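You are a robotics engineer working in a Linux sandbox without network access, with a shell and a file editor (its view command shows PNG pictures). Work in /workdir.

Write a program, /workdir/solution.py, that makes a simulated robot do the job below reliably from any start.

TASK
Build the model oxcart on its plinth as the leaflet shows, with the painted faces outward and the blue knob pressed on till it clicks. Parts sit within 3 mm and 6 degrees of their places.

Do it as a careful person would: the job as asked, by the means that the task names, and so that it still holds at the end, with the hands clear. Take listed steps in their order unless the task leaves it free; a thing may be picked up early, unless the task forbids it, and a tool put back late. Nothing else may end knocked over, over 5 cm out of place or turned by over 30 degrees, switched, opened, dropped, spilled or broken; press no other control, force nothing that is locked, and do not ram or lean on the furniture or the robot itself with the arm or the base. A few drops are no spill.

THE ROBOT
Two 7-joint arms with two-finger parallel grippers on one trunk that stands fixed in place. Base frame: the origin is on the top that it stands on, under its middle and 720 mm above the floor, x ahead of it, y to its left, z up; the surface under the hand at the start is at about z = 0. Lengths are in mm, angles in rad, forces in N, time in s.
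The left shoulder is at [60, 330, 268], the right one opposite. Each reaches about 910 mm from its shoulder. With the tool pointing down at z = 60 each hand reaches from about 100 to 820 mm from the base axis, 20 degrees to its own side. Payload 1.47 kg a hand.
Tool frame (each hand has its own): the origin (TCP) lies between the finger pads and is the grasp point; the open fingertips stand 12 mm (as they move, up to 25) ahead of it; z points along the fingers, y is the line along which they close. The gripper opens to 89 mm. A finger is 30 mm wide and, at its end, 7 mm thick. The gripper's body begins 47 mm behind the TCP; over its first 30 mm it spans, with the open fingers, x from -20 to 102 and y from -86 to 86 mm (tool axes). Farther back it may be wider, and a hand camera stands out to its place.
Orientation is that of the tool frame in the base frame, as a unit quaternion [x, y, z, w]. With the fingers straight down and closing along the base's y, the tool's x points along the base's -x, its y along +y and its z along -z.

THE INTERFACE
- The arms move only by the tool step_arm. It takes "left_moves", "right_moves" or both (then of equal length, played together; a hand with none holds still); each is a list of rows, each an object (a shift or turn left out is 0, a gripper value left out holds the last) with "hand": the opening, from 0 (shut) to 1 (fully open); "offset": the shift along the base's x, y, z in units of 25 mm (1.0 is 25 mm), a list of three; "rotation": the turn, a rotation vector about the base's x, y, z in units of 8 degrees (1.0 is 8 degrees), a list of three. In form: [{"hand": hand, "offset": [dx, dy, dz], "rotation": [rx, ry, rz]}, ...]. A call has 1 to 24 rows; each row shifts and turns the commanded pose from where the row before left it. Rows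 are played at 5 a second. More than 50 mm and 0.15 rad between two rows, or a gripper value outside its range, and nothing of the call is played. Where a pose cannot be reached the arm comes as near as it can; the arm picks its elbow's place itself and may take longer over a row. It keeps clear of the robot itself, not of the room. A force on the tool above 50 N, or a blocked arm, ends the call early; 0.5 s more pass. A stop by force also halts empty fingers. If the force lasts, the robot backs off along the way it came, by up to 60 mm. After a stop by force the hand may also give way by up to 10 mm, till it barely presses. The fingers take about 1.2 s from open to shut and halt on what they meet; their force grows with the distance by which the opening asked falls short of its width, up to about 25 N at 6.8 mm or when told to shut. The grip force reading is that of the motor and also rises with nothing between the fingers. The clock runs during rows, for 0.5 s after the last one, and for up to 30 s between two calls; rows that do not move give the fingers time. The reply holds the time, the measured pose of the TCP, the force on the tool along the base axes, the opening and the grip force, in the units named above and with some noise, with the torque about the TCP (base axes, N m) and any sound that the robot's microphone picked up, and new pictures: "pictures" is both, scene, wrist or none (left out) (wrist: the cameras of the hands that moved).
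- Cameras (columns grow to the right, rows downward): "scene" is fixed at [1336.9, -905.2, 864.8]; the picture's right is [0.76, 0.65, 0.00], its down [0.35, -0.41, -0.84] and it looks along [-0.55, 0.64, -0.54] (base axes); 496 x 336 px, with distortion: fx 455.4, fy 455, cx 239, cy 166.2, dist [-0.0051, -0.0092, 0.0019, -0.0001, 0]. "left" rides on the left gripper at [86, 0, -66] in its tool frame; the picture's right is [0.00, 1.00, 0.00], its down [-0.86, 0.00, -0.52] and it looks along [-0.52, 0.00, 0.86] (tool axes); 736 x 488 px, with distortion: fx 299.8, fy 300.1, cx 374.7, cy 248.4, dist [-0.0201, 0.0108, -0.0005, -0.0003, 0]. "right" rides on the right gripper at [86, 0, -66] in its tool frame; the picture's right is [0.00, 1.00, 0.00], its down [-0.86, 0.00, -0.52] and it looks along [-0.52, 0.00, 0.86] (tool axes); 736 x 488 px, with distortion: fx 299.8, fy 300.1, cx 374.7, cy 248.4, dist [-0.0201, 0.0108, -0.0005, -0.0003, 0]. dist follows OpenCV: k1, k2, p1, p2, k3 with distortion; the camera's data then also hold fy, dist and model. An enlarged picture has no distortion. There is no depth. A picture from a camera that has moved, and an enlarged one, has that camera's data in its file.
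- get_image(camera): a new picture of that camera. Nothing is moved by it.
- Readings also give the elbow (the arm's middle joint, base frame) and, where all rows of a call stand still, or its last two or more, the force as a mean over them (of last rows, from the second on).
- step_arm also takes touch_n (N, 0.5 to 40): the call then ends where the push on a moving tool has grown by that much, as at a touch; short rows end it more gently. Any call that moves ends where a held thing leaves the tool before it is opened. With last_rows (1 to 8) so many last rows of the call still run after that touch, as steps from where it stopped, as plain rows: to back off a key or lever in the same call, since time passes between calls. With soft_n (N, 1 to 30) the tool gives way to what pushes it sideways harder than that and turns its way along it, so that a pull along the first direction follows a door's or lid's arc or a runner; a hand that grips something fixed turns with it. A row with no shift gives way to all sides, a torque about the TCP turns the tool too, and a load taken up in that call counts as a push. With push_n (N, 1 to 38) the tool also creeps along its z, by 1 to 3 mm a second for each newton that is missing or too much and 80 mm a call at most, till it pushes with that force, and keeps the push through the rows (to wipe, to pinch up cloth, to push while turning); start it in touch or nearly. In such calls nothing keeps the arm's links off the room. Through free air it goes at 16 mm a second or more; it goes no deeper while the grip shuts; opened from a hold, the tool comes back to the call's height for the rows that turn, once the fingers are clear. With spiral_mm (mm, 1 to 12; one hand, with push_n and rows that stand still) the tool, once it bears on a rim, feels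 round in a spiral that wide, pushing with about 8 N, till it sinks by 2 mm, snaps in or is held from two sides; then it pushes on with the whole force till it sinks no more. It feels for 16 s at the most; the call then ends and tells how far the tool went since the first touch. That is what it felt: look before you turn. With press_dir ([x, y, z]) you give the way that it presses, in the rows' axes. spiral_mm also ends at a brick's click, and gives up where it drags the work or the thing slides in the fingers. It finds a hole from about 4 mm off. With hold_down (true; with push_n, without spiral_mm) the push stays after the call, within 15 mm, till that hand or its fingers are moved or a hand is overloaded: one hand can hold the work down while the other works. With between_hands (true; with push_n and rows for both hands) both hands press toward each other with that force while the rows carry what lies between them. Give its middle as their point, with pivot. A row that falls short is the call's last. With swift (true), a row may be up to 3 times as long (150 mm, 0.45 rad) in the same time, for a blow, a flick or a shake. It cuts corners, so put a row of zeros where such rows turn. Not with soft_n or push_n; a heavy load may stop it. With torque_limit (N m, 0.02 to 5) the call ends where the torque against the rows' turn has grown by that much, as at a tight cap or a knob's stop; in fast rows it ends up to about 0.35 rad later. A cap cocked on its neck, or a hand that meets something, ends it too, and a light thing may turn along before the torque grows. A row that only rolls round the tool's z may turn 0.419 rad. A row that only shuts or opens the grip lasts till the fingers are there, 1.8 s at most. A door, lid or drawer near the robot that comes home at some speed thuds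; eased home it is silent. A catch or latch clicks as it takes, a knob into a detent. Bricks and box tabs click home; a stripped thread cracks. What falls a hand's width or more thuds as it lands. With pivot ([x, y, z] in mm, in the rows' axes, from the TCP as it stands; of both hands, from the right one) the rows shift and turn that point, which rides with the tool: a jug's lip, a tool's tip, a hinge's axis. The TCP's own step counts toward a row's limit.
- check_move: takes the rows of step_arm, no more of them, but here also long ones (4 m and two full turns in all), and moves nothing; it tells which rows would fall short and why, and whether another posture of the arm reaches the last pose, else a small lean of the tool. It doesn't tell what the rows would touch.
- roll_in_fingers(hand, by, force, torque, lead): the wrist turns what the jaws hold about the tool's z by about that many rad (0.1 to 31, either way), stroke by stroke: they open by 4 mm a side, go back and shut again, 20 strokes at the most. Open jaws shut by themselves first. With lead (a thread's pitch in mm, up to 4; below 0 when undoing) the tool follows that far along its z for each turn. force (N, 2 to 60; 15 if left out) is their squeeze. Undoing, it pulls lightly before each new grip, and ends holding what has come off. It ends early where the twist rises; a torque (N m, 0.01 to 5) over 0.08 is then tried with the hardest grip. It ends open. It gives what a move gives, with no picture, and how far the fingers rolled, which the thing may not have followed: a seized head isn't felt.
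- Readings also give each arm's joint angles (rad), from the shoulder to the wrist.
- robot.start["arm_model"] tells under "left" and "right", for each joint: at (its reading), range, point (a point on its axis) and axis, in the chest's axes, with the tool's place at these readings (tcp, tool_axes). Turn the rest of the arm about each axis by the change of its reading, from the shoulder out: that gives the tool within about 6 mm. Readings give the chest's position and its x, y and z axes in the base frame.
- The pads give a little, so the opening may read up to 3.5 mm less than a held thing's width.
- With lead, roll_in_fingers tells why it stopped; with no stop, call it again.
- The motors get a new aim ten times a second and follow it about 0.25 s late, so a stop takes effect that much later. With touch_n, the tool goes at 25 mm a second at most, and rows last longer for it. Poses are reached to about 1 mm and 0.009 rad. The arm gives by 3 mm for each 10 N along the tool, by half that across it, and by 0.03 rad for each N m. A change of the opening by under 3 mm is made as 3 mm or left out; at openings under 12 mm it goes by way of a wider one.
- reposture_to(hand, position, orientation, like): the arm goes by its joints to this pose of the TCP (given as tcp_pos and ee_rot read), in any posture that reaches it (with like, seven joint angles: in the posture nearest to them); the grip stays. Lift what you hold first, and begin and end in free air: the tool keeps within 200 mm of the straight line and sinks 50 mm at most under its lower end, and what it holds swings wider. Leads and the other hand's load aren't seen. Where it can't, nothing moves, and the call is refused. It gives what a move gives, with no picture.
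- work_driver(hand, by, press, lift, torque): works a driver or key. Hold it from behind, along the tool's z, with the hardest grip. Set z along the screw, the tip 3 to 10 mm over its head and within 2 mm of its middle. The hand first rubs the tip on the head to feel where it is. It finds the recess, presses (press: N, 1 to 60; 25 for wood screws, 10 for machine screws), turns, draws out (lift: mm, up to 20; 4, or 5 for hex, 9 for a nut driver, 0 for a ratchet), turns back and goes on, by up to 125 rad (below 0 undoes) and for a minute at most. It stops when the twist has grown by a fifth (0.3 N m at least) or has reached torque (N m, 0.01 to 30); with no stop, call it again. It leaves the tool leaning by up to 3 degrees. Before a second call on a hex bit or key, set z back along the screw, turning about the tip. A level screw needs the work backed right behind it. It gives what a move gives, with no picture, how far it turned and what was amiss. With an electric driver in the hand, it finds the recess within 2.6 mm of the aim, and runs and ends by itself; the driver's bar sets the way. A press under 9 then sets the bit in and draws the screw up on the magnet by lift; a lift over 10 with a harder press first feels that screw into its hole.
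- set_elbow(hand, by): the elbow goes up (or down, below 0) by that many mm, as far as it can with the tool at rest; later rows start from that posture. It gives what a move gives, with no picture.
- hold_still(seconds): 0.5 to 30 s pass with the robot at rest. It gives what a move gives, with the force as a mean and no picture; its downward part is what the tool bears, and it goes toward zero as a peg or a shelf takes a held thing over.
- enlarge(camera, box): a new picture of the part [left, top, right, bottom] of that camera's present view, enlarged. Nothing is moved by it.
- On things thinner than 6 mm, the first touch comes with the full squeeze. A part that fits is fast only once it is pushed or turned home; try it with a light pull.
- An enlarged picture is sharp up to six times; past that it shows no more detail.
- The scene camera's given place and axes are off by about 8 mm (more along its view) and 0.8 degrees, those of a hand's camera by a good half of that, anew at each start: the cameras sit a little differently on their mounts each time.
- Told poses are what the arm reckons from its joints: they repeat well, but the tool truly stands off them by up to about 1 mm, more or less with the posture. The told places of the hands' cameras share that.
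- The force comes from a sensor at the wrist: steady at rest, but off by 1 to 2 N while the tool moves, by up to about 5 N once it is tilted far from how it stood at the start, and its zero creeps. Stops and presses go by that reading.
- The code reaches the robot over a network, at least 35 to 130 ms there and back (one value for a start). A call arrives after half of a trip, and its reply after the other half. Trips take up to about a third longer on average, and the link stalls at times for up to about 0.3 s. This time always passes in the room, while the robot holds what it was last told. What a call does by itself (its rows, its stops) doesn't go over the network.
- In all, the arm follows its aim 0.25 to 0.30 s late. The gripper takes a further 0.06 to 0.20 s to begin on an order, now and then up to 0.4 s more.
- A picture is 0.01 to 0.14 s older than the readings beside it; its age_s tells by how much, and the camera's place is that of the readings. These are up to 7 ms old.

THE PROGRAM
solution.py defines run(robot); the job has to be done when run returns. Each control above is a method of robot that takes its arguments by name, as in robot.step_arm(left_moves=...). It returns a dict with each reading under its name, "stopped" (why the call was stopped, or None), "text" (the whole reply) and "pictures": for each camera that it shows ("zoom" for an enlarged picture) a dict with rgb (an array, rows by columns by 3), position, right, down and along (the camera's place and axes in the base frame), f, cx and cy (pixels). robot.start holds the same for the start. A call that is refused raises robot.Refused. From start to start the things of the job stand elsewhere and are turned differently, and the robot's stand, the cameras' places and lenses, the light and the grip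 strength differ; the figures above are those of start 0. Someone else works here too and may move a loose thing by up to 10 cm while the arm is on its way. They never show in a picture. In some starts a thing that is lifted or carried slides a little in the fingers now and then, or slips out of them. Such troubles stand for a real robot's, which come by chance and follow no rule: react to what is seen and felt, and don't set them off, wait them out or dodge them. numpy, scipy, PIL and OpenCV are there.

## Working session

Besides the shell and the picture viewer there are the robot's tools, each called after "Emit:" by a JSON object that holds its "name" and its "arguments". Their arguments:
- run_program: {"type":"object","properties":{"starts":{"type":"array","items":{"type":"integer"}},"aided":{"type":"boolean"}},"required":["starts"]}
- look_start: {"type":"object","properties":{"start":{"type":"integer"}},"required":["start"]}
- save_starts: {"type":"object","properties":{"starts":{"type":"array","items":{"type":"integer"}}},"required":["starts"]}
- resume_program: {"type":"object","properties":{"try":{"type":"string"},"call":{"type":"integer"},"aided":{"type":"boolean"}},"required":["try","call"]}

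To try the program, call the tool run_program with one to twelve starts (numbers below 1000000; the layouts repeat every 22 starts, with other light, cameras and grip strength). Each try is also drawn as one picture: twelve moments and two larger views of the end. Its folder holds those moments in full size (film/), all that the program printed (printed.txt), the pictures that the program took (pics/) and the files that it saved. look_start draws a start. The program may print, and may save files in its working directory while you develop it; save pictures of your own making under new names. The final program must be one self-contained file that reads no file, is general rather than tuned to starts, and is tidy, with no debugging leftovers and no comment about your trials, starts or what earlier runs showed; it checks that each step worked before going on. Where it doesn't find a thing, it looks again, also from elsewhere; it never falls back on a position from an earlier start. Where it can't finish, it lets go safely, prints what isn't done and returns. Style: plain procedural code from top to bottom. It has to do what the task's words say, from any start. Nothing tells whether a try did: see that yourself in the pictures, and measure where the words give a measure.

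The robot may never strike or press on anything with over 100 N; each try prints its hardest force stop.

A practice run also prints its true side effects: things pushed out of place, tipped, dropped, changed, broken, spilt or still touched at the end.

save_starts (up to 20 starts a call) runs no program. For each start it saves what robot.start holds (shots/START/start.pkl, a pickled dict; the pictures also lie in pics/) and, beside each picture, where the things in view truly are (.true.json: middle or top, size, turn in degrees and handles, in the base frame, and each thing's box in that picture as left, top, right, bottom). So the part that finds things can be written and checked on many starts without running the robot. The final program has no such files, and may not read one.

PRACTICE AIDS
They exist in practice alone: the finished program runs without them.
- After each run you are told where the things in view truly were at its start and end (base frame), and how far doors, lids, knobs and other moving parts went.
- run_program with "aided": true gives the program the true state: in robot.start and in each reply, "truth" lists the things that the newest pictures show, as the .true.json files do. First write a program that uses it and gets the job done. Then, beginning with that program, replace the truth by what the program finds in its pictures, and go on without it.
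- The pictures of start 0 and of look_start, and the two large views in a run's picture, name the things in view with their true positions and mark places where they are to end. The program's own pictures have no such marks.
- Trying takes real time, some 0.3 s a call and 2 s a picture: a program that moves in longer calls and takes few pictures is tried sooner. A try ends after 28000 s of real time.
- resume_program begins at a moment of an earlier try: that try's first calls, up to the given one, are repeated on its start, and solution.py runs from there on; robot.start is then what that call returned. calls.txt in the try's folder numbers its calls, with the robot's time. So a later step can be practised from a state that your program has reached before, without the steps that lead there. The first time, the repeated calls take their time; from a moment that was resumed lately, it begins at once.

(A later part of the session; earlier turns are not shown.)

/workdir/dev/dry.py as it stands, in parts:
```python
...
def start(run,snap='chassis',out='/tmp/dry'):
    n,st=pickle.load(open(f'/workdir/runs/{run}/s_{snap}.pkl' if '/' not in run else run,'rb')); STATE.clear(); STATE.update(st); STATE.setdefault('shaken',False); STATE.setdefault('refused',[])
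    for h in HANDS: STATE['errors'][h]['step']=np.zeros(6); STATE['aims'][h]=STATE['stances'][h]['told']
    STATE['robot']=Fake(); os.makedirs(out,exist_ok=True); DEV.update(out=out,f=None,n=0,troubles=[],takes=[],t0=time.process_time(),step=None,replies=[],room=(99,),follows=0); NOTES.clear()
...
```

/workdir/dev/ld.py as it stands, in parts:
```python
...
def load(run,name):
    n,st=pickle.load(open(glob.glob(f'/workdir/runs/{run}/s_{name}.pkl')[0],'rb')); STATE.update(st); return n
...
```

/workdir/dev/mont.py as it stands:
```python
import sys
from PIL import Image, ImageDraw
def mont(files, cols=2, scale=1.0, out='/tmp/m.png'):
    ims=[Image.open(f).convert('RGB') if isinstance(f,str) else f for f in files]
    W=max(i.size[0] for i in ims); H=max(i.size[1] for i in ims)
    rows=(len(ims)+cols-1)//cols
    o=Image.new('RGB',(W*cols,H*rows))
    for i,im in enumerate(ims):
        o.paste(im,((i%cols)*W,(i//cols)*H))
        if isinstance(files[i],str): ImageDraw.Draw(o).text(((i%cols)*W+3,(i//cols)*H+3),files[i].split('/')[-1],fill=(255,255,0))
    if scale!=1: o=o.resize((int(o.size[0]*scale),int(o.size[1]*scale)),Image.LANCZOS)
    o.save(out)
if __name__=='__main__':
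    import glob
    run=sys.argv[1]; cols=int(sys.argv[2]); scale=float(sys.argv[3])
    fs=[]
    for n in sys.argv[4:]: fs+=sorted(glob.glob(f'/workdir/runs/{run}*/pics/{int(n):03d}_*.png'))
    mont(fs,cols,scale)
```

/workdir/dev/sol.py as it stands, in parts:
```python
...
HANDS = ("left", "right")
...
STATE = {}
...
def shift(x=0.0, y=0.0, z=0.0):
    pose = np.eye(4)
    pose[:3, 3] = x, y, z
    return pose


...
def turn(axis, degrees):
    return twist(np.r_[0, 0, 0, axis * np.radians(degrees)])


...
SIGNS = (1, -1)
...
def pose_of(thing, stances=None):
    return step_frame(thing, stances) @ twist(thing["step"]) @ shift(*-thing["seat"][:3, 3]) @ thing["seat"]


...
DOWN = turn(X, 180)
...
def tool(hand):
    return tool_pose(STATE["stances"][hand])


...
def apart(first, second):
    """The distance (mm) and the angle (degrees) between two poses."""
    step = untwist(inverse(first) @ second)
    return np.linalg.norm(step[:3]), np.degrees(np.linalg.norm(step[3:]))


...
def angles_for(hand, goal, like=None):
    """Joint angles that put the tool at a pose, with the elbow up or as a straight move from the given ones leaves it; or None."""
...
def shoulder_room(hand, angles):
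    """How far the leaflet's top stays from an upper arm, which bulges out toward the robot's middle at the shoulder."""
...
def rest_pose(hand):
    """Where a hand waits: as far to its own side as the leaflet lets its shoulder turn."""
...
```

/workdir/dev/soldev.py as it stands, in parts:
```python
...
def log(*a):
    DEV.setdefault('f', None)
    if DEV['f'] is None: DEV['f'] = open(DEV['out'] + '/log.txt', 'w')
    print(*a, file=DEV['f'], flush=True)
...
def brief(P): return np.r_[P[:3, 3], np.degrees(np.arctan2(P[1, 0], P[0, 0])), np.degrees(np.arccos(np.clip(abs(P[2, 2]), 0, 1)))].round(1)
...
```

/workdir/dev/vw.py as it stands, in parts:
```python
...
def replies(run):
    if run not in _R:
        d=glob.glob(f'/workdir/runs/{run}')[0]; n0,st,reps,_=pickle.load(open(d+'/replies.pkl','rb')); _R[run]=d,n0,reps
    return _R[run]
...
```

View /workdir/runs/034_start92/film.png

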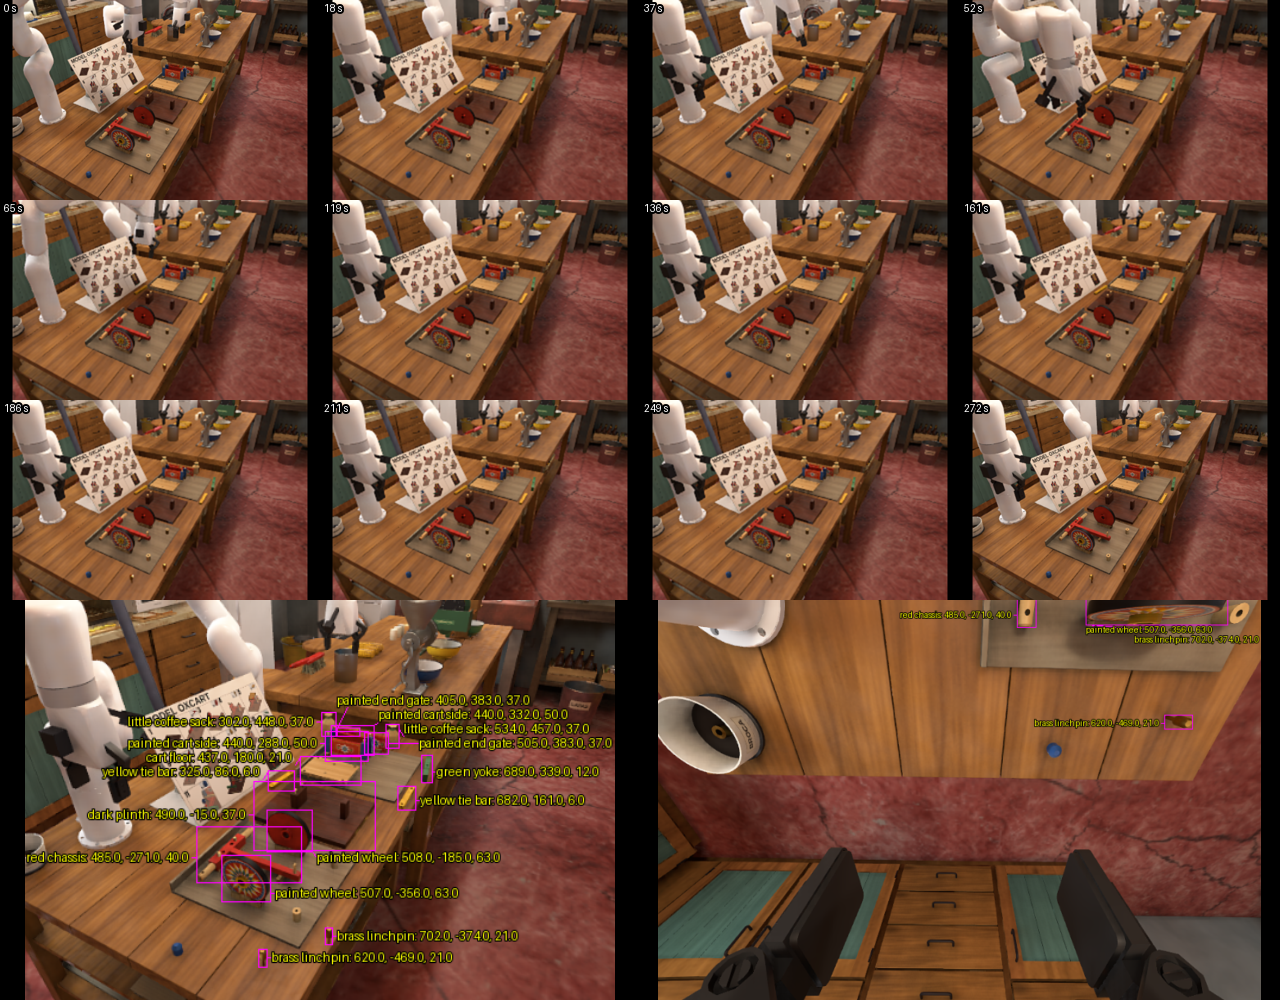

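```bash
cd /workdir/dev; cat > t42.py <<'EOF'
from dry import *
start('034_start92')
for h in HANDS:
    a=STATE['stances'][h]['angles']; print(h,a.round(2),'room',shoulder_room(h,a),brief(tool(h)),'rest',brief(rest_pose(h)))
    side=1 if h=='left' else -1
    for aside in (480,440,400,360,320):
        p=shift(330, side * aside, 300) @ turn(Z, -side * 90) @ DOWN
        b=angles_for(h,p); c=angles_for(h,p,a)
        print('  ',aside,b.round(2),round(shoulder_room(h,b),1),'| straight',c.round(2),round(shoulder_room(h,c),1))
print([brief(pose_of(t)) for t in STATE['things'] if t['kind']=='leaflet'], STATE['chest'])
import glob
print('rooms at the 480 rest, and leaflet pose, over all runs')
for d in sorted(glob.glob('/workdir/runs/03[0234]_start*')):
    try: start(d+'/s_chassis.pkl')
    except Exception: continue
    out=[]
    for h,side in zip(HANDS,SIGNS):
        out.append(round(shoulder_room(h,angles_for(h,shift(330, side * 480, 300) @ turn(Z, -side * 90) @ DOWN))))
        out.append(int(abs(rest_pose(h)[1,3])))
    print(os.path.basename(d),out,[brief(pose_of(t))[[0,1,3]] for t in STATE['things'] if t['kind']=='leaflet'][0],end=' ; ')
EOF
./py t42.py
```

```text
left [-0.54 -0.58  0.02  2.36  0.01  1.36 -2.09] room -0.2208316903107459 [329.7 480.  299.8 -90.2   0.1] rest [330. 400. 300. -90.   0.]
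   480 [-0.51 -0.59  0.    2.36 -0.    1.36 -2.08] -0.3 | straight [-0.54 -0.59  0.02  2.36  0.01  1.36 -2.09] -0.2
   440 [-0.39 -0.65  0.    2.4  -0.    1.39 -1.96] -1.5 | straight [-0.51 -0.65  0.09  2.4   0.05  1.39 -2.02] -0.3
   400 [-0.25 -0.7   0.    2.43 -0.    1.41 -1.82] 4.7 | straight [-0.47 -0.71  0.16  2.43  0.1   1.41 -1.94] -0.5
   360 [-0.11 -0.72  0.    2.45 -0.    1.42 -1.68] 14.4 | straight [-0.43 -0.75  0.23  2.44  0.15  1.43 -1.86] -0.9
   320 [ 0.04 -0.73  0.    2.45 -0.    1.42 -1.53] 27.3 | straight [-0.4  -0.77  0.3   2.44  0.21  1.45 -1.77] -1.4
right [ 0.43 -0.58 -0.01  2.51 -0.28  1.14 -1.83] room 36.63899027828559 [ 380.9 -241.8  262.4  135.1   15. ] rest [ 330. -480.  300.   90.    0.]
   480 [-0.51 -0.59  0.    2.36  0.    1.36 -2.08] 11.8 | straight [ 0.1  -0.67 -0.45  2.35 -0.28  1.41 -1.79] 19.6
   440 [-0.39 -0.65  0.    2.4   0.    1.39 -1.96] 13.6 | straight [ 0.12 -0.71 -0.37  2.4  -0.24  1.42 -1.7 ] 22.7
   400 [-0.25 -0.7   0.    2.43  0.    1.41 -1.82] 13.3 | straight [ 0.14 -0.73 -0.28  2.43 -0.19  1.43 -1.61] 25.5
   360 [-0.11 -0.72  0.    2.45  0.    1.42 -1.68] 10.3 | straight [ 0.18 -0.74 -0.2   2.44 -0.14  1.43 -1.53] 28.7
   320 [ 0.04 -0.73  0.    2.45  0.    1.42 -1.53] 16.5 | straight [ 0.21 -0.74 -0.13  2.45 -0.09  1.43 -1.44] 31.5
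[array([265.2,   5.6,  -0. ,  -2.4,   0.3])] [[  1.    0.    0.   -0. ]
 [  0.    1.    0.   -0.1]
 [  0.    0.    1.  267.8]
 [  0.    0.    0.    1. ]]
rooms at the 480 rest, and leaflet pose, over all runs
030_start59 [44, 480, 4, 480] [298.6 -24.3   1.5] ; 030_start60 [43, 480, 15, 480] [298.6 -19.2   6.3] ; 030_start61 [36, 480, 7, 480] [281.3 -19.4   6.6] ; 030_start62 [77, 480, 4, 480] [308.7 -57.2  -1.8] ; 030_start63 [9, 480, 45, 480] [300.2  23.1  -3.6] ; 030_start64 [42, 480, 8, 480] [284.9 -25.5   5.9] ; 030_start65 [66, 480, 5, 480] [287.2 -50.7   6. ] ; 030_start73 [59, 480, 3, 480] [294.5 -42.3   2.3] ; 030_start74 [72, 480, 8, 480] [299.2 -54.8   2.8] ; 030_start76 [67, 480, 7, 480] [311.1 -45.   -0.7] ; 030_start77 [92, 480, 7, 480] [308.6 -73.7  -0.4] ; 030_start79 [47, 480, 5, 480] [298.2 -26.5   2.1] ; 032_start66 [62, 480, 6, 480] [295.7 -44.5   3.2] ; 032_start67 [32, 480, 4, 480] [282.8 -14.2   5.8] ; 032_start68 [58, 480, 6, 480] [307.6 -35.9  -0.6] ; 032_start69 [40, 480, 8, 480] [287.4 -21.7   5.5] ; 032_start70 [5, 480, 16, 480] [274.1   3.5  -4.8] ; 032_start71 [58, 480, 7, 480] [307.9 -36.4  -0.3] ; 032_start72 [53, 480, 8, 480] [297.6 -34.5   2.6] ; 032_start75 [56, 480, 7, 480] [289.8 -40.1   5.3] ; 032_start78 [61, 480, 5, 480] [312.8 -36.9  -2.1] ; 032_start80 [67, 480, 9, 480] [310.8 -42.4   1.4] ; 032_start85 [10, 480, 45, 480] [300.6  22.5  -3.5] ; 032_start87 [64, 480, 5, 480] [287.4 -49.2   5.9] ; 033_start100 [62, 480, 6, 480] [312.4 -37.3  -2.1] ; 033_start101 [46, 480, 6, 480] [298.2 -26.2   2.1] ; 033_start109 [65, 480, 6, 480] [287.5 -50.3   6. ] ; 033_start81 [44, 480, 4, 480] [298.3 -23.7   1.4] ; 033_start82 [44, 480, 15, 480] [299.  -19.1   6.4] ; 033_start83 [35, 480, 6, 480] [280.5 -18.7   6.6] ; 033_start84 [79, 480, 7, 480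] [310.9 -57.9  -1. ] ; 033_start86 [42, 480, 9, 480] [285.4 -25.3   6. ] ; 033_start91 [40, 480, 8, 480] [286.9 -22.2   5.6] ; 033_start95 [59, 480, 5, 480] [296.1 -40.7   3.2] ; 033_start97 [57, 480, 6, 480] [288.4 -40.5   5.3] ; 033_start99 [93, 480, 7, 480] [309.  -73.4  -0.2] ; 034_start107 [9, 480, 45, 480] [299.4  22.9  -3.5] ; 034_start113 [41, 480, 8, 480] [287.3 -22.9   5.6] ; 034_start117 [60, 480, 5, 480] [296.5 -41.6   3.2] ; 034_start123 [46, 480, 6, 480] [297.5 -25.5   2. ] ; 034_start88 [60, 480, 3, 480] [292.9 -45.1   2.5] ; 034_start89 [32, 480, 5, 480] [283.2 -14.2   5.8] ; 034_start90 [58, 480, 7, 480] [309.3 -34.7  -0.7] ; 034_start92 [0, 400, 12, 480] [265.2   5.6  -2.4] ; 034_start93 [59, 480, 7, 480] [308.1 -36.6  -0.3] ; 034_start94 [54, 480, 8, 480] [297.1 -35.2   2.7] ; 034_start96 [72, 480, 8, 480] [296.8 -55.5   2.5] ; 034_start98 [68, 480, 6, 480] [309.3 -45.8  -0.3] ; 
```

```bash
cd /workdir/dev; cat > t43.py <<'EOF'
from dry import *
import glob
lean,free=[],[]
for d in sorted(glob.glob('/workdir/runs/03[0234]_start*')+glob.glob('/workdir/runs/028_start*')):
    try:
        start(d+'/s_end.pkl'); rep=pickle.load(open(d+'/replies.pkl','rb'))[2]
    except Exception as e: continue
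    rooms=[]; 
    for i,(c,r) in enumerate(rep):
        if 'left_joint angles' not in r or c not in('step_arm','reposture_to'): continue
        rooms.append((min(shoulder_room(h,np.array(r[h+'_joint angles'])) for h in HANDS if h+'_joint angles' in r),'leant' in r['text'],i))
    L=[x for x in rooms if x[1]]
    if L: print(os.path.basename(d),'leant at rooms',[round(x[0]) for x in L][:12])
    else: free.append(round(min(x[0] for x in rooms),1))
print('least room in tries with no leaning',sorted(free))
EOF
./py t43.py
```

```text
028_start47 leant at rooms [-9, -9, -9, -9]
028_start53 leant at rooms [-8, -8, -9, -4]
028_start56 leant at rooms [-11, -12]
030_start77 leant at rooms [-13, -14, -14, -12, -13, -13, -10]
032_start69 leant at rooms [-9, -9, -9, -10]
032_start75 leant at rooms [-5]
032_start78 leant at rooms [-13, -13, -14, -14]
032_start87 leant at rooms [-14, -15, 33]
least room in tries with no leaning [np.float64(-18.5), np.float64(-18.2), np.float64(-16.2), np.float64(-14.2), np.float64(-11.7), np.float64(-9.4), np.float64(-8.2), np.float64(-8.0), np.float64(-7.5), np.float64(-7.2), np.float64(-6.1), np.float64(-5.7), np.float64(-4.0), np.float64(-3.5), np.float64(-3.2), np.float64(-2.8), np.float64(-2.7), np.float64(-2.5), np.float64(-2.2), np.float64(-2.1), np.float64(-1.3), np.float64(-1.2), np.float64(-1.0), np.float64(-0.9), np.float64(-0.6), np.float64(-0.2), np.float64(-0.1), np.float64(0.4), np.float64(0.6), np.float64(0.7), np.float64(0.8), np.float64(1.1), np.float64(1.2), np.float64(1.2), np.float64(1.3), np.float64(1.7), np.float64(1.9), np.float64(2.1), np.float64(2.3), np.float64(2.3), np.float64(2.3), np.float64(2.5), np.float64(2.7), np.float64(3.2), np.float64(3.3), np.float64(3.6), np.float64(3.6), np.float64(3.8), np.float64(4.4), np.float64(4.8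), np.float64(5.8), np.float64(7.1)]
```

```bash
cd /workdir/dev; ./lg 034_start89 120 206 150 | grep -v -E 'repo|fit \[.*plinth\[-?0' | cut -c1-140 | head -70
```

```text
 124 step1 t12 r[434.2 34.5 126.5 2.5 0.4] w10.8 F[0.1 -0.3 -0.4] 
 129 step1 t12 r[435.9 32.8 125 2.4 0.3] w10.8 F[0.1 -0.1 -0.4] 
 131 step1 t12 r[434.1 33.3 125.1 2.4 0.4] w10.8 F[0 -0.2 -0.6] 
 before [-0.4 -0 0.9 -0.1 0 0.2]
 133 step24 t4 r[433.8 30 125.7 2.5 0.7] w10.8 F[0.1 -0.3 -0.7] TOUCH 
 135 step24 t4 r[434.4 28.9 125.6 2.8 1.1] w10.8 F[-0.1 -0.3 -0.7] TOUCH 
 after [-0.7 -0 0.7 -0 0.2 -0.1] left 43.7
 137 step1 t12 r[434.6 33.7 125 2.8 0.5] w10.8 F[-0.3 -0.1 -0.3] 
 138 step1 t12 r[434.9 34.5 124.7 2.8 0.5] w10.8 F[-0.1 -0.2 -0.4] 
 143 step1 t12 r[435.5 32.1 125.1 2.7 0.5] w10.8 F[0 -0.1 -0.5] 
 145 step1 t12 r[434.8 31.7 126.1 2.7 0.5] w10.8 F[0.1 -0.1 -0.6] 
 147 step1 t12 r[434.9 31.7 125.9 2.7 0.5] w10.8 F[0 -0.2 -0.6] 
 before [-0.4 -0 1.3 -0 0.2 -0.1]
 149 step24 t4 r[434.7 28.6 125.5 2.9 0.8] w10.8 F[0.1 -0.1 -0.5] TOUCH 
 151 step24 t4 r[435.1 27.6 126 2.7 0.8] w10.8 F[-0.1 -0.3 -0.6] TOUCH 
 after [-0.4 -0 1.2 0 -0.1 -0.1] left 43.7
 153 step1 t12 r[435 32.6 125.3 2.8 0.3] w10.8 F[0.2 -0.3 -0.7] 
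 154 step1 t12 r[435.8 33.4 125.1 2.8 0.3] w10.8 F[-0.1 -0.2 -0.5] 
 159 step1 t12 r[434.7 29.6 126.1 2.2 0.3] w10.8 F[0 -0.1 -0.7] 
 161 step1 t12 r[433.8 28.9 126.4 2.2 0.3] w10.8 F[0 -0.1 -0.6] 
 before [-0.1 -0 1.1 -0 -0.1 0]
 163 step24 t4 r[433.9 19.3 126.6 2.3 0.7] w10.8 F[-0.5 0.7 -0.2] TOUCH 
 165 step24 t4 r[433.7 18.9 126.4 2.4 0.9] w10.8 F[-0.3 1.4 0.2] TOUCH 
 167 step24 t4 r[434.1 10.2 127.4 2.5 0.8] w11.2 F[-0.2 1.3 0.4] TOUCH 
 169 step20 t4 r[434.1 5.1 127.4 2 0.8] w10.8 F[-0.5 -0.7 -0.2] TOUCH 
 171 step17 t4 r[433.6 3.1 126.6 2.3 1.2] w11.2 F[-0.1 1 0.4] TOUCH 
 after [-0.3 -0 0.2 0.4 0.1 -0.2] left 22.1
 173 step5 t12 r[432.5 29.7 126.5 2.4 0.4] w10.8 F[-0.1 -0.4 -0.5] 
 174 step1 t12 r[435.2 30 127.2 2.3 0.4] w10.8 F[-0.1 -0.3 -0.3] 
 fit [176, 178] plinth[2.7 1.2 -0 0 0.1 2.4][0.45 0.62 146] wheel[-0.9 0.2 2.9 -0.1 0 -0.1][0.84 0.55 337]
 179 step3 t12 r[432.8 12.6 126.9 4.6 0.5] w10.8 F[-0.2 -0.1 -0.4] 
 before [-0.2 -0 0.2 0 0.2 0]
 181 step24 t4 r[433 3.6 126.8 4.6 0.7] w10.8 F[-0.3 0.7 -0.1] TOUCH 
 183 step24 t4 r[433.5 2.5 127 5 1] w11.2 F[-0.2 1.6 0] TOUCH 
 185 step24 t4 r[433.7 0.9 127.3 4.9 1.4] w11.2 F[-0.8 2.2 0.1] TOUCH 
 187 step24 t4 r[435.2 -16.5 128.2 4.4 0.5] w10.8 F[-0.3 -0.9 0.8] TOUCH 
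 189 step13 t4 r[436 -31.1 128.3 4.4 0.4] w10.8 F[0.3 -1 1.3] TOUCH 
 after [-1.6 -0.1 -0 0.2 0.1 0.2] left 3.7
 before [-2.3 -0.2 -0.7 0.1 0 -0.1]
 195 step6 t4 r[436.6 -33.8 127.5 4.6 0.7] w10.8 F[-0.3 -0.9 2.9] TOUCH 
 197 step4 t4 r[436.9 -36.6 127.6 4.2 0.6] w10.8 F[-1.2 1.4 4.1] 
 after [-2.4 -0.2 -0.3 0.1 0 0.1] left 1.1
 199 step1 r[436.8 -36.7 127.5 4.2 0.6] w29.5 F[0.1 -0.2 0.3] 
 201 step6 t12 r[436.8 -38.8 180.5 4.2 0.6] w29.5 F[0.1 -0.2 0.2] 
 202 step1 r[436.9 -38.7 180.8 4.2 0.6] w60.5 F[0.1 -0.2 0] 
 confirm left wheel [0.43 1.54 -0.84 -0.9 0 0.14] [0.43 1.54 -0.84 -0.9 0 0.14] [0.93 0.68 405]
== right wheel call 207 cpu 127
 take wheel right [493.4 -440.5 62.7 175.4 0.3] tool [493.4 -440.7 105.6 -4.6 0.3] cost 0.00 open 29.4 cpu 127
```

```bash
cd /workdir/dev; cat > t44.py <<'EOF'
from dry import *
import glob,re
out=[]
for d in sorted(glob.glob('/workdir/runs/03[0234]_start*')+glob.glob('/workdir/runs/028_start*')):
    try:
        start(d+'/s_chassis.pkl'); a=pose_of(STATE['built']['plinth']); start(d+'/s_end.pkl'); b=pose_of(STATE['built']['plinth'])
    except Exception as e: continue
    txt=open(d+'/log.txt').read(); n=[]
    for part in re.split(r'\n== ',txt):
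        if part.startswith(('left wheel','right wheel')): n.append(part.count('  after '))
    out.append((round(apart(a,b)[0],1),round(apart(a,b)[1],1),os.path.basename(d),n))
for o in sorted(out)[::-1][:14]: print(*o)
import collections
print(collections.Counter(k for o in out for k in o[3]))
EOF
./py t44.py; ./lg 034_start98 115 250 170 | grep -E 'fit|before|after|TROUBLE|put' | cut -c1-150
```

```text
21.1 3.6 034_start89 [5, 2]
15.1 0.4 028_start46 [2, 2]
13.4 2.8 034_start98 [8, 2, 2]
6.8 2.3 032_start85 [2, 2]
6.8 0.8 032_start69 [2, 2]
6.3 0.2 030_start61 [2, 2]
3.0 0.3 028_start50 [2, 2]
2.0 0.4 033_start81 [2, 2]
1.7 0.1 028_start48 [2, 2]
1.6 0.2 034_start88 [2, 2]
1.3 0.5 032_start66 [2, 2]
1.3 0.2 033_start95 [2, 2]
1.1 0.2 034_start117 [2, 2]
1.1 0.1 033_start82 [2, 2]
Counter({2: 116, 0: 1, 3: 1, 5: 1, 8: 1})
 fit [122, 124] plinth[0.1 0.7 -0 -0.3 -0 -0.2][0.95 0.68 196] wheel[-0.4 0.1 -1.1 0.5 -0 0.3][0.62 0.53 300]
 fit [127, 129] plinth[0 0 0 -0 0 0][0.95 0.67 200] wheel[0.6 -0.1 1.5 -0.3 -0 0.1][0.86 0.6 354]
 before [0.3 0 0.2 0.2 -0.2 -0.1]
 after [-0.4 -0 -0.3 0.1 0 -0.1] left 43.3
 fit [139, 141] plinth[-0.1 -1.7 0 0.1 0.1 0.2][0.93 0.65 202] wheel[-0.4 0.4 0.4 0.4 -0 -0.1][0.83 0.61 355]
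 before [-0.2 -0 0.2 0.2 0.2 -0]
 after [0.2 0 0 -0.1 0.1 -0.1] left 44.6
 fit [153, 155] plinth[0.1 -0.9 0 -0 -0 0.1][0.92 0.67 203] wheel[-0.2 0 0.5 -0 0 0.1][0.86 0.62 354]
 before [-0.5 -0 0.2 -0.1 0.1 -0.2]
 after [-0.9 -0 -0.8 -0.1 0.1 -0.2] left 42.1
 fit [165, 167] plinth[-0.1 -2.9 0 0.2 -0.1 0.1][0.8 0.7 204] wheel[0.3 0 0.6 -0 0 -0.1][0.85 0.63 355]
 before [0.4 0 -0.3 -0.1 0.2 0.2]
 after [-0.1 0 -0.8 -0.2 0.2 -0.2] left 43.1
 fit [181, 183] plinth[0.2 -2.3 0 -0 0 0.3][0.79 0.68 201] wheel[-0.4 -0 0.2 -0 -0 0][0.83 0.62 355]
 before [0.1 0 -0.2 -0.1 0.1 0.1]
 after [-0.3 -0 -0.6 -0.1 0.1 0.1] left 43.0
 fit [195, 197] plinth[-0.1 -2.2 0 0 -0.1 0.3][0.77 0.7 201] wheel[-0.2 0.1 -0 -0 -0 0][0.84 0.59 355]
 before [0.1 0 -0.1 -0.2 0.2 0.3]
 after [0.1 0 -1.1 0.2 0.1 0.1] left 40.8
 fit [213, 215] plinth[-0.9 -2.4 0 -0 0.1 0.8][0.75 0.66 201] wheel[0.8 0 2.7 0 0 -0.4][0.84 0.63 351]
 fit [213, 215] plinth[0.4 1.1 0.1 0.2 0.1 0.3][0.86 0.66 205] wheel[-0.7 0 -2.2 0.3 -0 0.2][0.84 0.64 356]
 before [-0 0 -1 -0 -0 -0.1]
 after [0.3 0 -0.8 -0 0.1 0.2] left 45.7
 fit [229, 231] plinth[0.2 0.2 0 0.1 -0.1 -0.1][0.87 0.66 203] wheel[-0.5 -0.1 -1 -0 0 -0][0.86 0.59 357]
 before [0.6 0 -0.9 0.3 0.2 0.1]
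 after [0.2 0 -1.3 -0.3 -0 -0.2] left 45.2
 put_down wheel
 TROUBLE 250 the wheel does not go into its place
```

```bash
cd /workdir/dev; ./lg 034_start89 104 180 170 | grep -E 'fit|before|after|TROUBLE|put|take' | cut -c1-150; ls ../runs/034_start98/o01[1-9]*.jpg | tr '\n' ' ' | sed 's#../runs/034_start98/##g'; cat om.py
```

```text
 fit [108] wheel_tray[-0.1 -0.3 -0.2 -0 0.3 0][0.94 0.83 311] wheel[-0.2 -0.1 -1.1 -0.1 0.3 0.4][0.97 0.64 218] wheel[0.2 0.5 -0.3 -0.1 -0.3 -0.1][0.9
 fit [121, 123] plinth[0.5 -0.2 -0 -0 -0.2 -0.1][0.91 0.69 148] wheel[0.9 0 -0.8 0.5 0 -0.2][0.52 0.59 306]
 fit [126, 128] plinth[-0.4 -0.1 0 -0 0.1 0][0.9 0.68 143] wheel[-0.9 0.2 1.4 -0.1 -0 -0.1][0.81 0.59 340]
 before [-0.4 -0 0.9 -0.1 0 0.2]
 after [-0.7 -0 0.7 -0 0.2 -0.1] left 43.7
 fit [140, 142] plinth[0.1 -1.5 -0 0 0 0.2][0.84 0.68 147] wheel[0.1 0 0.3 0.1 -0 0.1][0.84 0.54 340]
 before [-0.4 -0 1.3 -0 0.2 -0.1]
 after [-0.4 -0 1.2 0 -0.1 -0.1] left 43.7
 fit [156, 158] plinth[0 -2.2 0 0 0 0.2][0.83 0.67 146] wheel[0.3 0.2 -0 -0 0 0][0.85 0.61 342]
 before [-0.1 -0 1.1 -0 -0.1 0]
 after [-0.3 -0 0.2 0.4 0.1 -0.2] left 22.1
 fit [176, 178] plinth[2.7 1.2 -0 0 0.1 2.4][0.45 0.62 146] wheel[-0.9 0.2 2.9 -0.1 0 -0.1][0.84 0.55 337]
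 fit [176, 178] plinth[-0.4 0.5 0 -0.1 -0.1 0.2][0.77 0.66 155] wheel[0.2 0 -1.5 0.2 -0 -0.1][0.83 0.56 340]
 before [-0.2 -0 0.2 0 0.2 0]
o0122.jpg o0124.jpg o0127.jpg o0129.jpg o0139.jpg o0141.jpg o0153.jpg o0155.jpg o0165.jpg o0167.jpg o0181.jpg o0183.jpg o0195.jpg o0197.jpg import sys,glob
from mont import mont
fs=[f for n in sys.argv[4:] for f in glob.glob(f'/workdir/runs/{sys.argv[1]}/o{int(n):04d}.jpg')] if sys.argv[1]!='t' else [f'/tmp/rp/o{int(n):04d}.jpg' for n in sys.argv[4:]]
from PIL import Image
mont([Image.open(f) for f in fs],int(sys.argv[2]),float(sys.argv[3]))
```

```bash
cd /workdir/dev; python om.py 034_start98 2 0.95 127 129 181 183; ./lg 034_start98 104 135 170 | cut -c1-200
```

```text
 105 repo l[330.2 479.9 300.3 -89.8 0.1] w88.7 F[0.7 -0.1 0.8] 
 106 step1 r[467.9 -85.7 171 1.2 0.7] w60.1 F[0 0.1 -0.2] 
 107 repo r[506.8 -436.6 161.5 -2.9 0.6] w60.1 F[0.2 0 -0.4] 
 fit [109] wheel_tray[-0.1 0.4 -0.3 0.1 0.4 -0][0.96 0.87 344] wheel[0.3 0.1 -1.1 -0.1 -0.4 -0.3][0.98 0.61 223]
 110 step1 r[505.9 -438.5 161.7 -2.9 0.6] w30.1 F[0.2 0 -0.1] 
 112 step3 t12 r[505.9 -438.5 134.4 -3.2 0.4] w30.1 F[0.3 -0.1 -0.5] 
 113 step10 t6 r[506.3 -438.9 105.1 -3.2 0.4] w30.1 F[0.2 0.2 -0.1] 
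 114 step1 r[506.2 -438.9 105 -3.2 0.4] w10.8 F[0.1 0.2 -0.1] 
 116 step7 t12 r[506.3 -439 144.9 -3.2 0.4] w10.8 F[0.3 0.2 -0.9] 
 117 step24 r[465.3 -205.7 219 89.2 0.1] w10.8 F[0.3 0 -0.9] 
 118 step19 r[424.5 27.2 198.1 -178.9 0.5] w10.8 F[0 0.3 -1] 
 119 step6 t12 r[424.4 27.3 132.8 -179 0.3] w10.8 F[0.2 0.1 -0.6] 
 120 repo l[532.8 77.2 367.7 29.9 15] w88.7 F[0.9 0 0.6] 
 fit [122, 124] plinth[0.1 0.7 -0 -0.3 -0 -0.2][0.95 0.68 196] wheel[-0.4 0.1 -1.1 0.5 -0 0.3][0.62 0.53 300]
 125 step1 t12 r[423.5 27.1 131 -179.5 0.5] w10.8 F[0.4 0 -0.8] 
 fit [127, 129] plinth[0 0 0 -0 0 0][0.95 0.67 200] wheel[0.6 -0.1 1.5 -0.3 -0 0.1][0.86 0.6 354]
 130 step1 t12 r[422.9 25.7 129.2 -179.6 0.4] w10.8 F[0.4 0 -0.9] 
 before [0.3 0 0.2 0.2 -0.2 -0.1]
 132 step24 t4 r[422 23.1 129.9 -179.4 0.9] w10.8 F[0.2 -0.2 -0.6] TOUCH 
 134 step24 t4 r[422.6 22.1 129.7 -179.7 0.6] w10.8 F[0.6 0.1 -0.9] TOUCH 
 after [-0.4 -0 -0.3 0.1 0 -0.1] left 43.3
```

View /tmp/m.png

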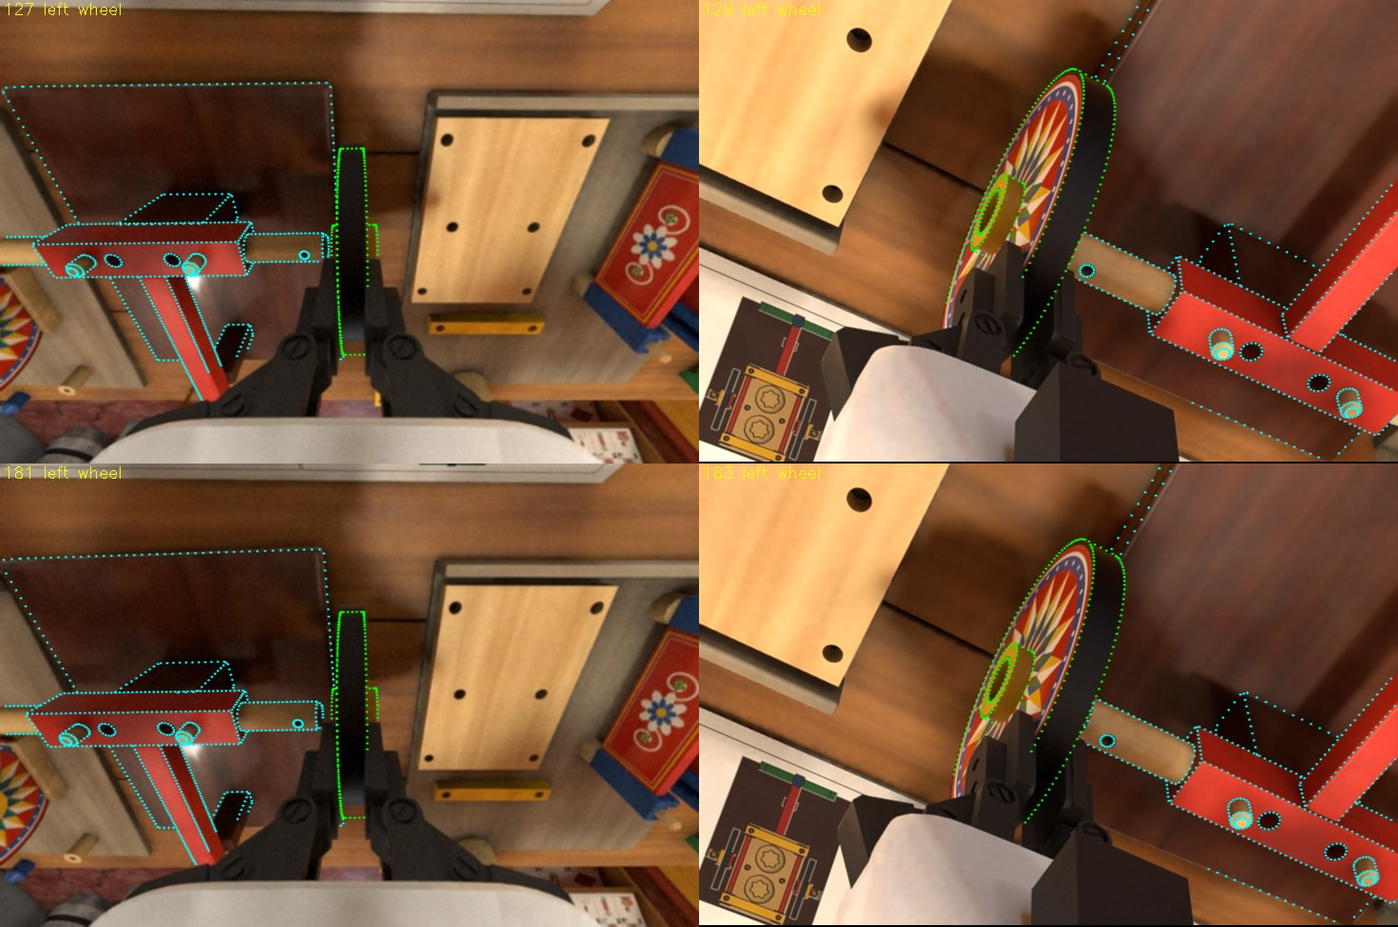

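```bash
cd /workdir/dev; cat vw.py; cat ../src/c_vision.py; sed -n '/^def agreement/,/^def best_pose_near/p' ../src/e_find.py | head -90
```

```text
"""views of an earlier run, offline"""
from ld import *
import json
from PIL import Image
_R={}
def replies(run):
    if run not in _R:
        d=glob.glob(f'/workdir/runs/{run}')[0]; n0,st,reps,_=pickle.load(open(d+'/replies.pkl','rb')); _R[run]=d,n0,reps
    return _R[run]
def picture_calls(run,a=0,b=10**9):
    d,n0,reps=replies(run); return [n0+i+1 for i,(c,r) in enumerate(reps) if c in('get_image','enlarge') and a<=n0+i+1<=b]
def view(run,n):
    d,n0,reps=replies(run); i=n-n0-1
    STATE['errors']={h:dict(step=np.zeros(6),slack=STANCE_SLACK) for h in HANDS}
    for c,r in reps[max(0,i-3):i+1]: note_readings(r)
    (cam,p),=reps[i][1]['pictures'].items()
    pc=picture_calls(run); f=sorted(glob.glob(f'{d}/pics/*.png'),key=lambda f:int(f.split('/')[-1].split('_')[0]))[pc.index(n)-len(pc)]
    hand=cam if cam in HANDS else min(HANDS,key=lambda h:np.linalg.norm(carry(tool(h),CAMERA_AT)-p['position']))
    v=make_view(hand,dict(p,rgb=np.array(Image.open(f).convert('RGB'))),STATE['stances']); v['n']=n; return v
def draw(v,things,gain=1.2):
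    im=np.clip(v['rgb']*gain,0,255).astype(np.uint8)
    for t in things:
        line=seen_outline(t,v)
        if line is None: continue
        for p in project(v,inverse(camera_pose(v))@pose_of(t,v['stances']),line['points']): cv2.circle(im,tuple((p*16).round().astype(int)),10,(0,255,255),-1,cv2.LINE_AA,4)
    cv2.putText(im,str(v['n']),(3,15),0,0.55,(255,255,0)); return Image.fromarray(im)
def upgrade(y=-35):
    if 'tables' not in STATE:
        STATE['tables']=seat(dict(kind='tables'),None,shift(705,y,0),slack((20,40,0.01),(0.01,0.01,1))); STATE['things'].insert(0,STATE['tables'])
    STATE.setdefault('tried',[]); STATE.setdefault('heard','')


# ---------------------------------------------------------------- pictures

CAMERA_AT = np.array([86.0, 0.0, -66.0])


def make_view(hand, picture, stances):
    """A picture without distortion, with how both hands stood when it was taken."""
    lens = np.array([[picture["f"], 0, picture["cx"] - 0.5], [0, picture.get("fy", picture["f"]), picture["cy"] - 0.5], [0, 0, 1]])
    rgb = picture["rgb"]
    if "dist" in picture:
        maps = cv2.initUndistortRectifyMap(lens, np.array(picture["dist"]), None, lens, rgb.shape[1::-1], cv2.CV_32FC1)
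        rgb = cv2.remap(rgb, *maps, cv2.INTER_LINEAR, borderMode=cv2.BORDER_REPLICATE)
    on_tool, axes = shift(*CAMERA_AT), np.c_[picture["right"], picture["down"], picture["along"]]
    on_tool[:3, :3] = stances[hand]["told"][:3, :3].T @ Rotation.from_matrix(axes).as_matrix()
    return dict(hand=hand, rgb=cv2.GaussianBlur(rgb.astype(np.float32), (0, 0), 0.7), lens=lens, stances=dict(stances), on_tool=on_tool)


def tool_pose(stance):
    """Where a tool truly stands: the told pose with the small error that the pictures reveal."""
    return stance["told"] @ twist(stance["error"]["step"])


def camera_pose(view):
    return tool_pose(view["stances"][view["hand"]]) @ view["on_tool"] @ twist(STATE["mounts"][view["hand"]]["step"])


def project(view, to_camera, points):
    """Pixels of points, given the pose of their frame in the camera's frame."""
    rays = points @ (view["lens"] @ to_camera[:3, :3]).T + view["lens"] @ to_camera[:3, 3]
    return rays[..., :2] / np.maximum(rays[..., 2:], 1.0)


def in_picture(view, pixels, margin=3):
    rows, columns = view["rgb"].shape[:2]
    return (pixels > margin).all(-1) & (pixels[..., 0] < columns - margin) & (pixels[..., 1] < rows - margin)


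def sample(image, pixels):
    pixels = pixels.astype(np.float32)
    return cv2.remap(image, pixels, None, cv2.INTER_LINEAR, borderMode=cv2.BORDER_REPLICATE)


def hidden(points, eye, blockers):
    """Which points cannot be seen from the eye for these (shape, pose) pairs."""
    covered = np.zeros(len(points), bool)
    lengths = np.linalg.norm(eye - points, axis=1)
    rays = (eye - points) / lengths[:, None]
    for shape, pose in blockers:
        to_centre = carry(pose, shape["centre"]) - points
        nearest = np.clip(dot(to_centre, rays), 0, lengths)[:, None] * rays
        near = np.flatnonzero(~covered & (np.linalg.norm(to_centre - nearest, axis=1) < shape["radius"]))
        if len(near):
            normals = pose[:3, :3] @ shape["planes"][:, :3].T
            gaps = (points[near] - pose[:3, 3]) @ normals + shape["planes"][:, 3] + 0.15
            rates = rays[near] @ normals
            crossings = -gaps / np.where(np.abs(rates) < 1e-9, 1e-9, rates)
            enter = np.maximum.reduceat(np.where(rates < -1e-9, crossings, 0.3), shape["first_plane"], axis=1)
            leave = np.minimum.reduceat(np.where(rates >= -1e-9, crossings, 1e9), shape["first_plane"], axis=1)
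            covered[near] = (np.maximum(enter, 0.3) < np.minimum(leave, lengths[near, None])).any(1)
    return covered


def outline(shape, pose, view, blockers):
    """The points of a shape's edges that a view shows, and for each the direction across the edge."""
    to_camera = inverse(camera_pose(view)) @ pose
    eye = inverse(to_camera)[:3, 3]
    edges = shape["edges"]
    sight = unit(eye - edges[:, :3])
    first, second = dot(sight, edges[:, 6:9]), dot(sight, edges[:, 9:12])
    rim = (first > 0) != (second > 0)
    crease = (np.minimum(first, second) > 0.15) & (dot(edges[:, 6:9], edges[:, 9:12]) < 0.75) & (edges[:, 14] == 0)
    keep = (rim | crease) & (edges[:, 13] > 0)
    edges, rim, sight = edges[keep], rim[keep], sight[keep]
    middle = unit(edges[:, 6:9] + edges[:, 9:12])
    across = unit(np.cross(edges[:, 3:6], sight))
    across *= np.where(dot(across, middle) < 0, -1, 1)[:, None]
    rounding = np.where(rim[:, None], across, middle) - middle / np.maximum(dot(middle, edges[:, 6:9]), 0.3)[:, None]
    points = edges[:, :3] + edges[:, 12:13] * rounding
    keep = np.flatnonzero(in_picture(view, project(view, to_camera, points)))
    keep = keep[~hidden(carry(pose, edges[keep, :3]), carry(pose, eye), [(shape, pose)] + blockers)]
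    return dict(points=points[keep], across=across[keep], along=edges[keep, 3:6], rim=rim[keep],
                paint=edges[keep, 13].astype(int), pixel=np.linalg.norm(eye - points[keep], axis=1) / view["lens"][0, 0])


def find_edges(view, to_camera, line, reach):
    """For each outline point: how far off (mm) the likeliest edge of the picture lies, and how clear it is."""
    half = int(np.clip(2 * reach / np.median(line["pixel"]), 4, 60))
    steps = np.arange(-half - 6, half + 7) / 2
    probes = line["points"][:, None] + (line["pixel"][:, None] * steps)[..., None] * line["across"][:, None]
    aside = (1.2 * line["pixel"][:, None] * line["along"])[:, None]
    colours = sum(sample(view["rgb"], project(view, to_camera, probes + k * aside)) for k in (-1, 0, 1)) / 3
    chances = paint_chances()[line["paint"][:, None], colour_bins(view["hand"], colours)]
    inside, outside = (chances[:, :-12] + chances[:, 3:-9]) / 2, (chances[:, 12:] + chances[:, 9:-3]) / 2
    fitting = np.where(line["rim"][:, None], np.maximum(inside - outside, 0.3 * inside), 0.5 * np.minimum(inside, outside))
    fitting = np.where(line["paint"][:, None] > 1, 0.1 + 0.9 * fitting, 0.4)
    slope = np.linalg.norm(colours[:, 6:-4] - colours[:, 4:-6], axis=2) / (colours[:, 5:-5].mean(2) + 40)
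    before, here, after = slope[:, :-2], slope[:, 1:-1], slope[:, 2:]
    steps = steps[6:-6]
    worth = ((here > before) & (here >= after)) * np.minimum(here, 0.15) * fitting * np.exp(-5 * (steps / half) ** 2)
    best = np.arange(len(worth)), worth.argmax(1)
    finer = (before - after)[best] / np.minimum((before + after - 2 * here)[best], -1e-6) / 4
    clarity = np.clip((here[best] - 0.025) / 0.08, 0, 1) * (worth[best] > 0)
    return (steps[best[1]] + np.clip(finer, -0.5, 0.5)) * line["pixel"], clarity, fitting[best]
def agreement(thing, views):
    """The shares of a thing's outline and of its paint that the views bear out, and how many of its points they show."""
    edges, paints = [], []
    for view in views:
        line = seen_outline(thing, view)
        if line is None:
            continue
        pose, camera = pose_of(thing, view["stances"]), camera_pose(view)
        gaps, clarity, _ = find_edges(view, inverse(camera) @ pose, line, 2.0)
        edges += list((np.minimum(2 * clarity, 1) * (np.abs(gaps) < 0.5 + line["pixel"]))[line["rim"]])
        skin = shape_of(thing["kind"])["skin"][:400]
        points = carry(pose, skin[:, :3])
        pixels = project(view, inverse(camera), points)
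        facing = dot(unit(camera[:3, 3] - points), skin[:, 3:6] @ pose[:3, :3].T) > 0.3
        keep = np.flatnonzero(facing & (skin[:, 6] > 1) & in_picture(view, pixels))
        keep = keep[~hidden(points[keep], camera[:3, 3], blockers_in(view, thing) + [(shape_of(thing["kind"]), pose)])]
        columns, rows = (pixels[keep] + 0.5).astype(int).T
        paints += list(paint_chances()[skin[keep, 6].astype(int), tint_bins(view)[rows, columns]])
    return sum(edges) / (len(edges) + 3), sum(paints) / (len(paints) + 3), len(edges)


def ground_level(spot):
    """The height of the table, tray, plinth or cart floor under a spot."""
    level = 0.0
    for thing in STATE["things"]:
        if thing["kind"] in ("plinth", "body_tray", "wheel_tray", "floor"):
            corners, pose = SOLIDS[thing["kind"]][0]["corners"], pose_of(thing)
            inside = carry(inverse(pose), np.r_[spot[:2], pose[2, 3]])[:2]
            if (inside > corners.min(0)[:2]).all() and (inside < corners.max(0)[:2]).all():
                level = max(level, carry(pose, corners)[:, 2].mean() + np.ptp(corners[:, 2]) / 2)
    return level


def on_ground(kind, pose):
    """A thing's pose, shifted so that it touches level ground with its centre over the origin."""
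    corners = carry(pose, shape_of(kind)["corners"])
    return shift(*-(corners.min(0) + corners.max(0))[:2] / 2, -corners[:, 2].min()) @ pose


def rests_of(kind):
    """The ways in which a thing can rest on level ground."""
    upright, on_end, on_flank, upended = np.eye(4), turn(X, 90), turn(Y, 90), turn(X, 180)
    turns = dict(wheel=[on_end, turn(X, -90), upright], pin=[upright, on_end], sack=[upright, on_end], knob=[upright, on_end],
                 chassis=[upright, upended], side=[on_end, turn(X, -90)], gate=[on_end, upright], bar=[upright, on_flank],
                 yoke=[upright, on_flank, upended])
    return [on_ground(kind, rest) for rest in turns.get(kind, [upright])]


def likely_spots(shape, scenes, area, heights, count):
    """The places in an area where most of a shape's chief paint shows that nothing known accounts for."""
    paints = shape["skin"][:, 6].astype(int)
    size = np.sqrt(sum(ConvexHull(solid["corners"]).area for solid in shape["solids"] if not solid.get("flat"))) / 8
    cell = max(4.0, size / 4)
    grid = np.stack(np.meshgrid(*(np.arange(low, high, cell) for low, high in np.transpose(area)), heights, indexing="ij"), -1)
    votes, seen = np.zeros(grid.shape[:3]), np.zeros(grid.shape[:3])
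    for scene in scenes:
        evidence, shown = paint_evidence(scene, grid, np.bincount(paints[paints > 1]).argmax())
        votes, seen = votes + np.maximum(evidence, 0), seen + shown
    votes *= grid[..., 2] < cv2.dilate(height_map("left"), np.ones((9, 9)))[cells_of(grid)] + shape["radius"] + 10
    votes = cv2.GaussianBlur(votes / (seen + 1.5), (0, 0), size / cell / 1.5).reshape(-1)
    grid, spots = grid.reshape(-1, 3), []
    while len(spots) < count and votes.max() > 0.01:
        spots.append(grid[votes.argmax()])
        votes[np.linalg.norm(grid - spots[-1], axis=1) < 2.5 * size] = 0
    return spots


def rough_guesses(kind, scenes, area, rests, anyhow):
    """Poses of a thing that roughly explain the colours in an area, best first: (merit, pose, its ground pose, scenes)."""
    shape, dice = shape_of(kind), STATE["dice"]
    heights = np.arange(8, 180, 12) if anyhow else np.unique([carry(rest, shape["centre"])[2].round() + 4 for rest in rests])
    guesses = []
    for spot in likely_spots(shape, scenes, area, heights, 4 if shape["radius"] > 150 else 6):
        near = [scene for scene in scenes if in_picture(scene, project(scene, scene["to_camera"], spot), -shape["radius"] / 2)]
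        starts = [(shift(*spot[:2], ground_level(spot)) @ rest, (1, 1, 0, 0, 0, 1), 250) for rest in rests]
        starts += [(shift(*spot - shape["centre"]), np.ones(6), 1000)] * bool(anyhow)
        for (pose, free, count), quarter in itertools.product(starts * bool(near), range(4)):
            if quarter and not all(free) and abs(pose[2, :3] @ SPIN_AXIS.get(kind, 0 * X)) > 0.9:
                continue
            steps = np.c_[dice.normal(0, 0.2 * shape["radius"] + 1, (count, 3)), dice.uniform(-np.pi, np.pi, (count, 2)),
                          (dice.random(count) + quarter - 2) * np.pi / 2] * free
            poses = moved_poses(pose, shift(*carry(pose, shape["centre"])), steps)
            merits = merit(shape, poses, near, 60 + int(shape["radius"])) * len(near) / (len(near) + 1)
            guesses.append((merits.max(), poses[merits.argmax()], not all(free), near))
    return sorted(guesses, key=lambda guess: -guess[0])


def likeness(thing, views):
    """From 0 to 1: how well the views bear out that a thing is where it is thought to be."""
    edges, paint, count = agreement(thing, views)
```

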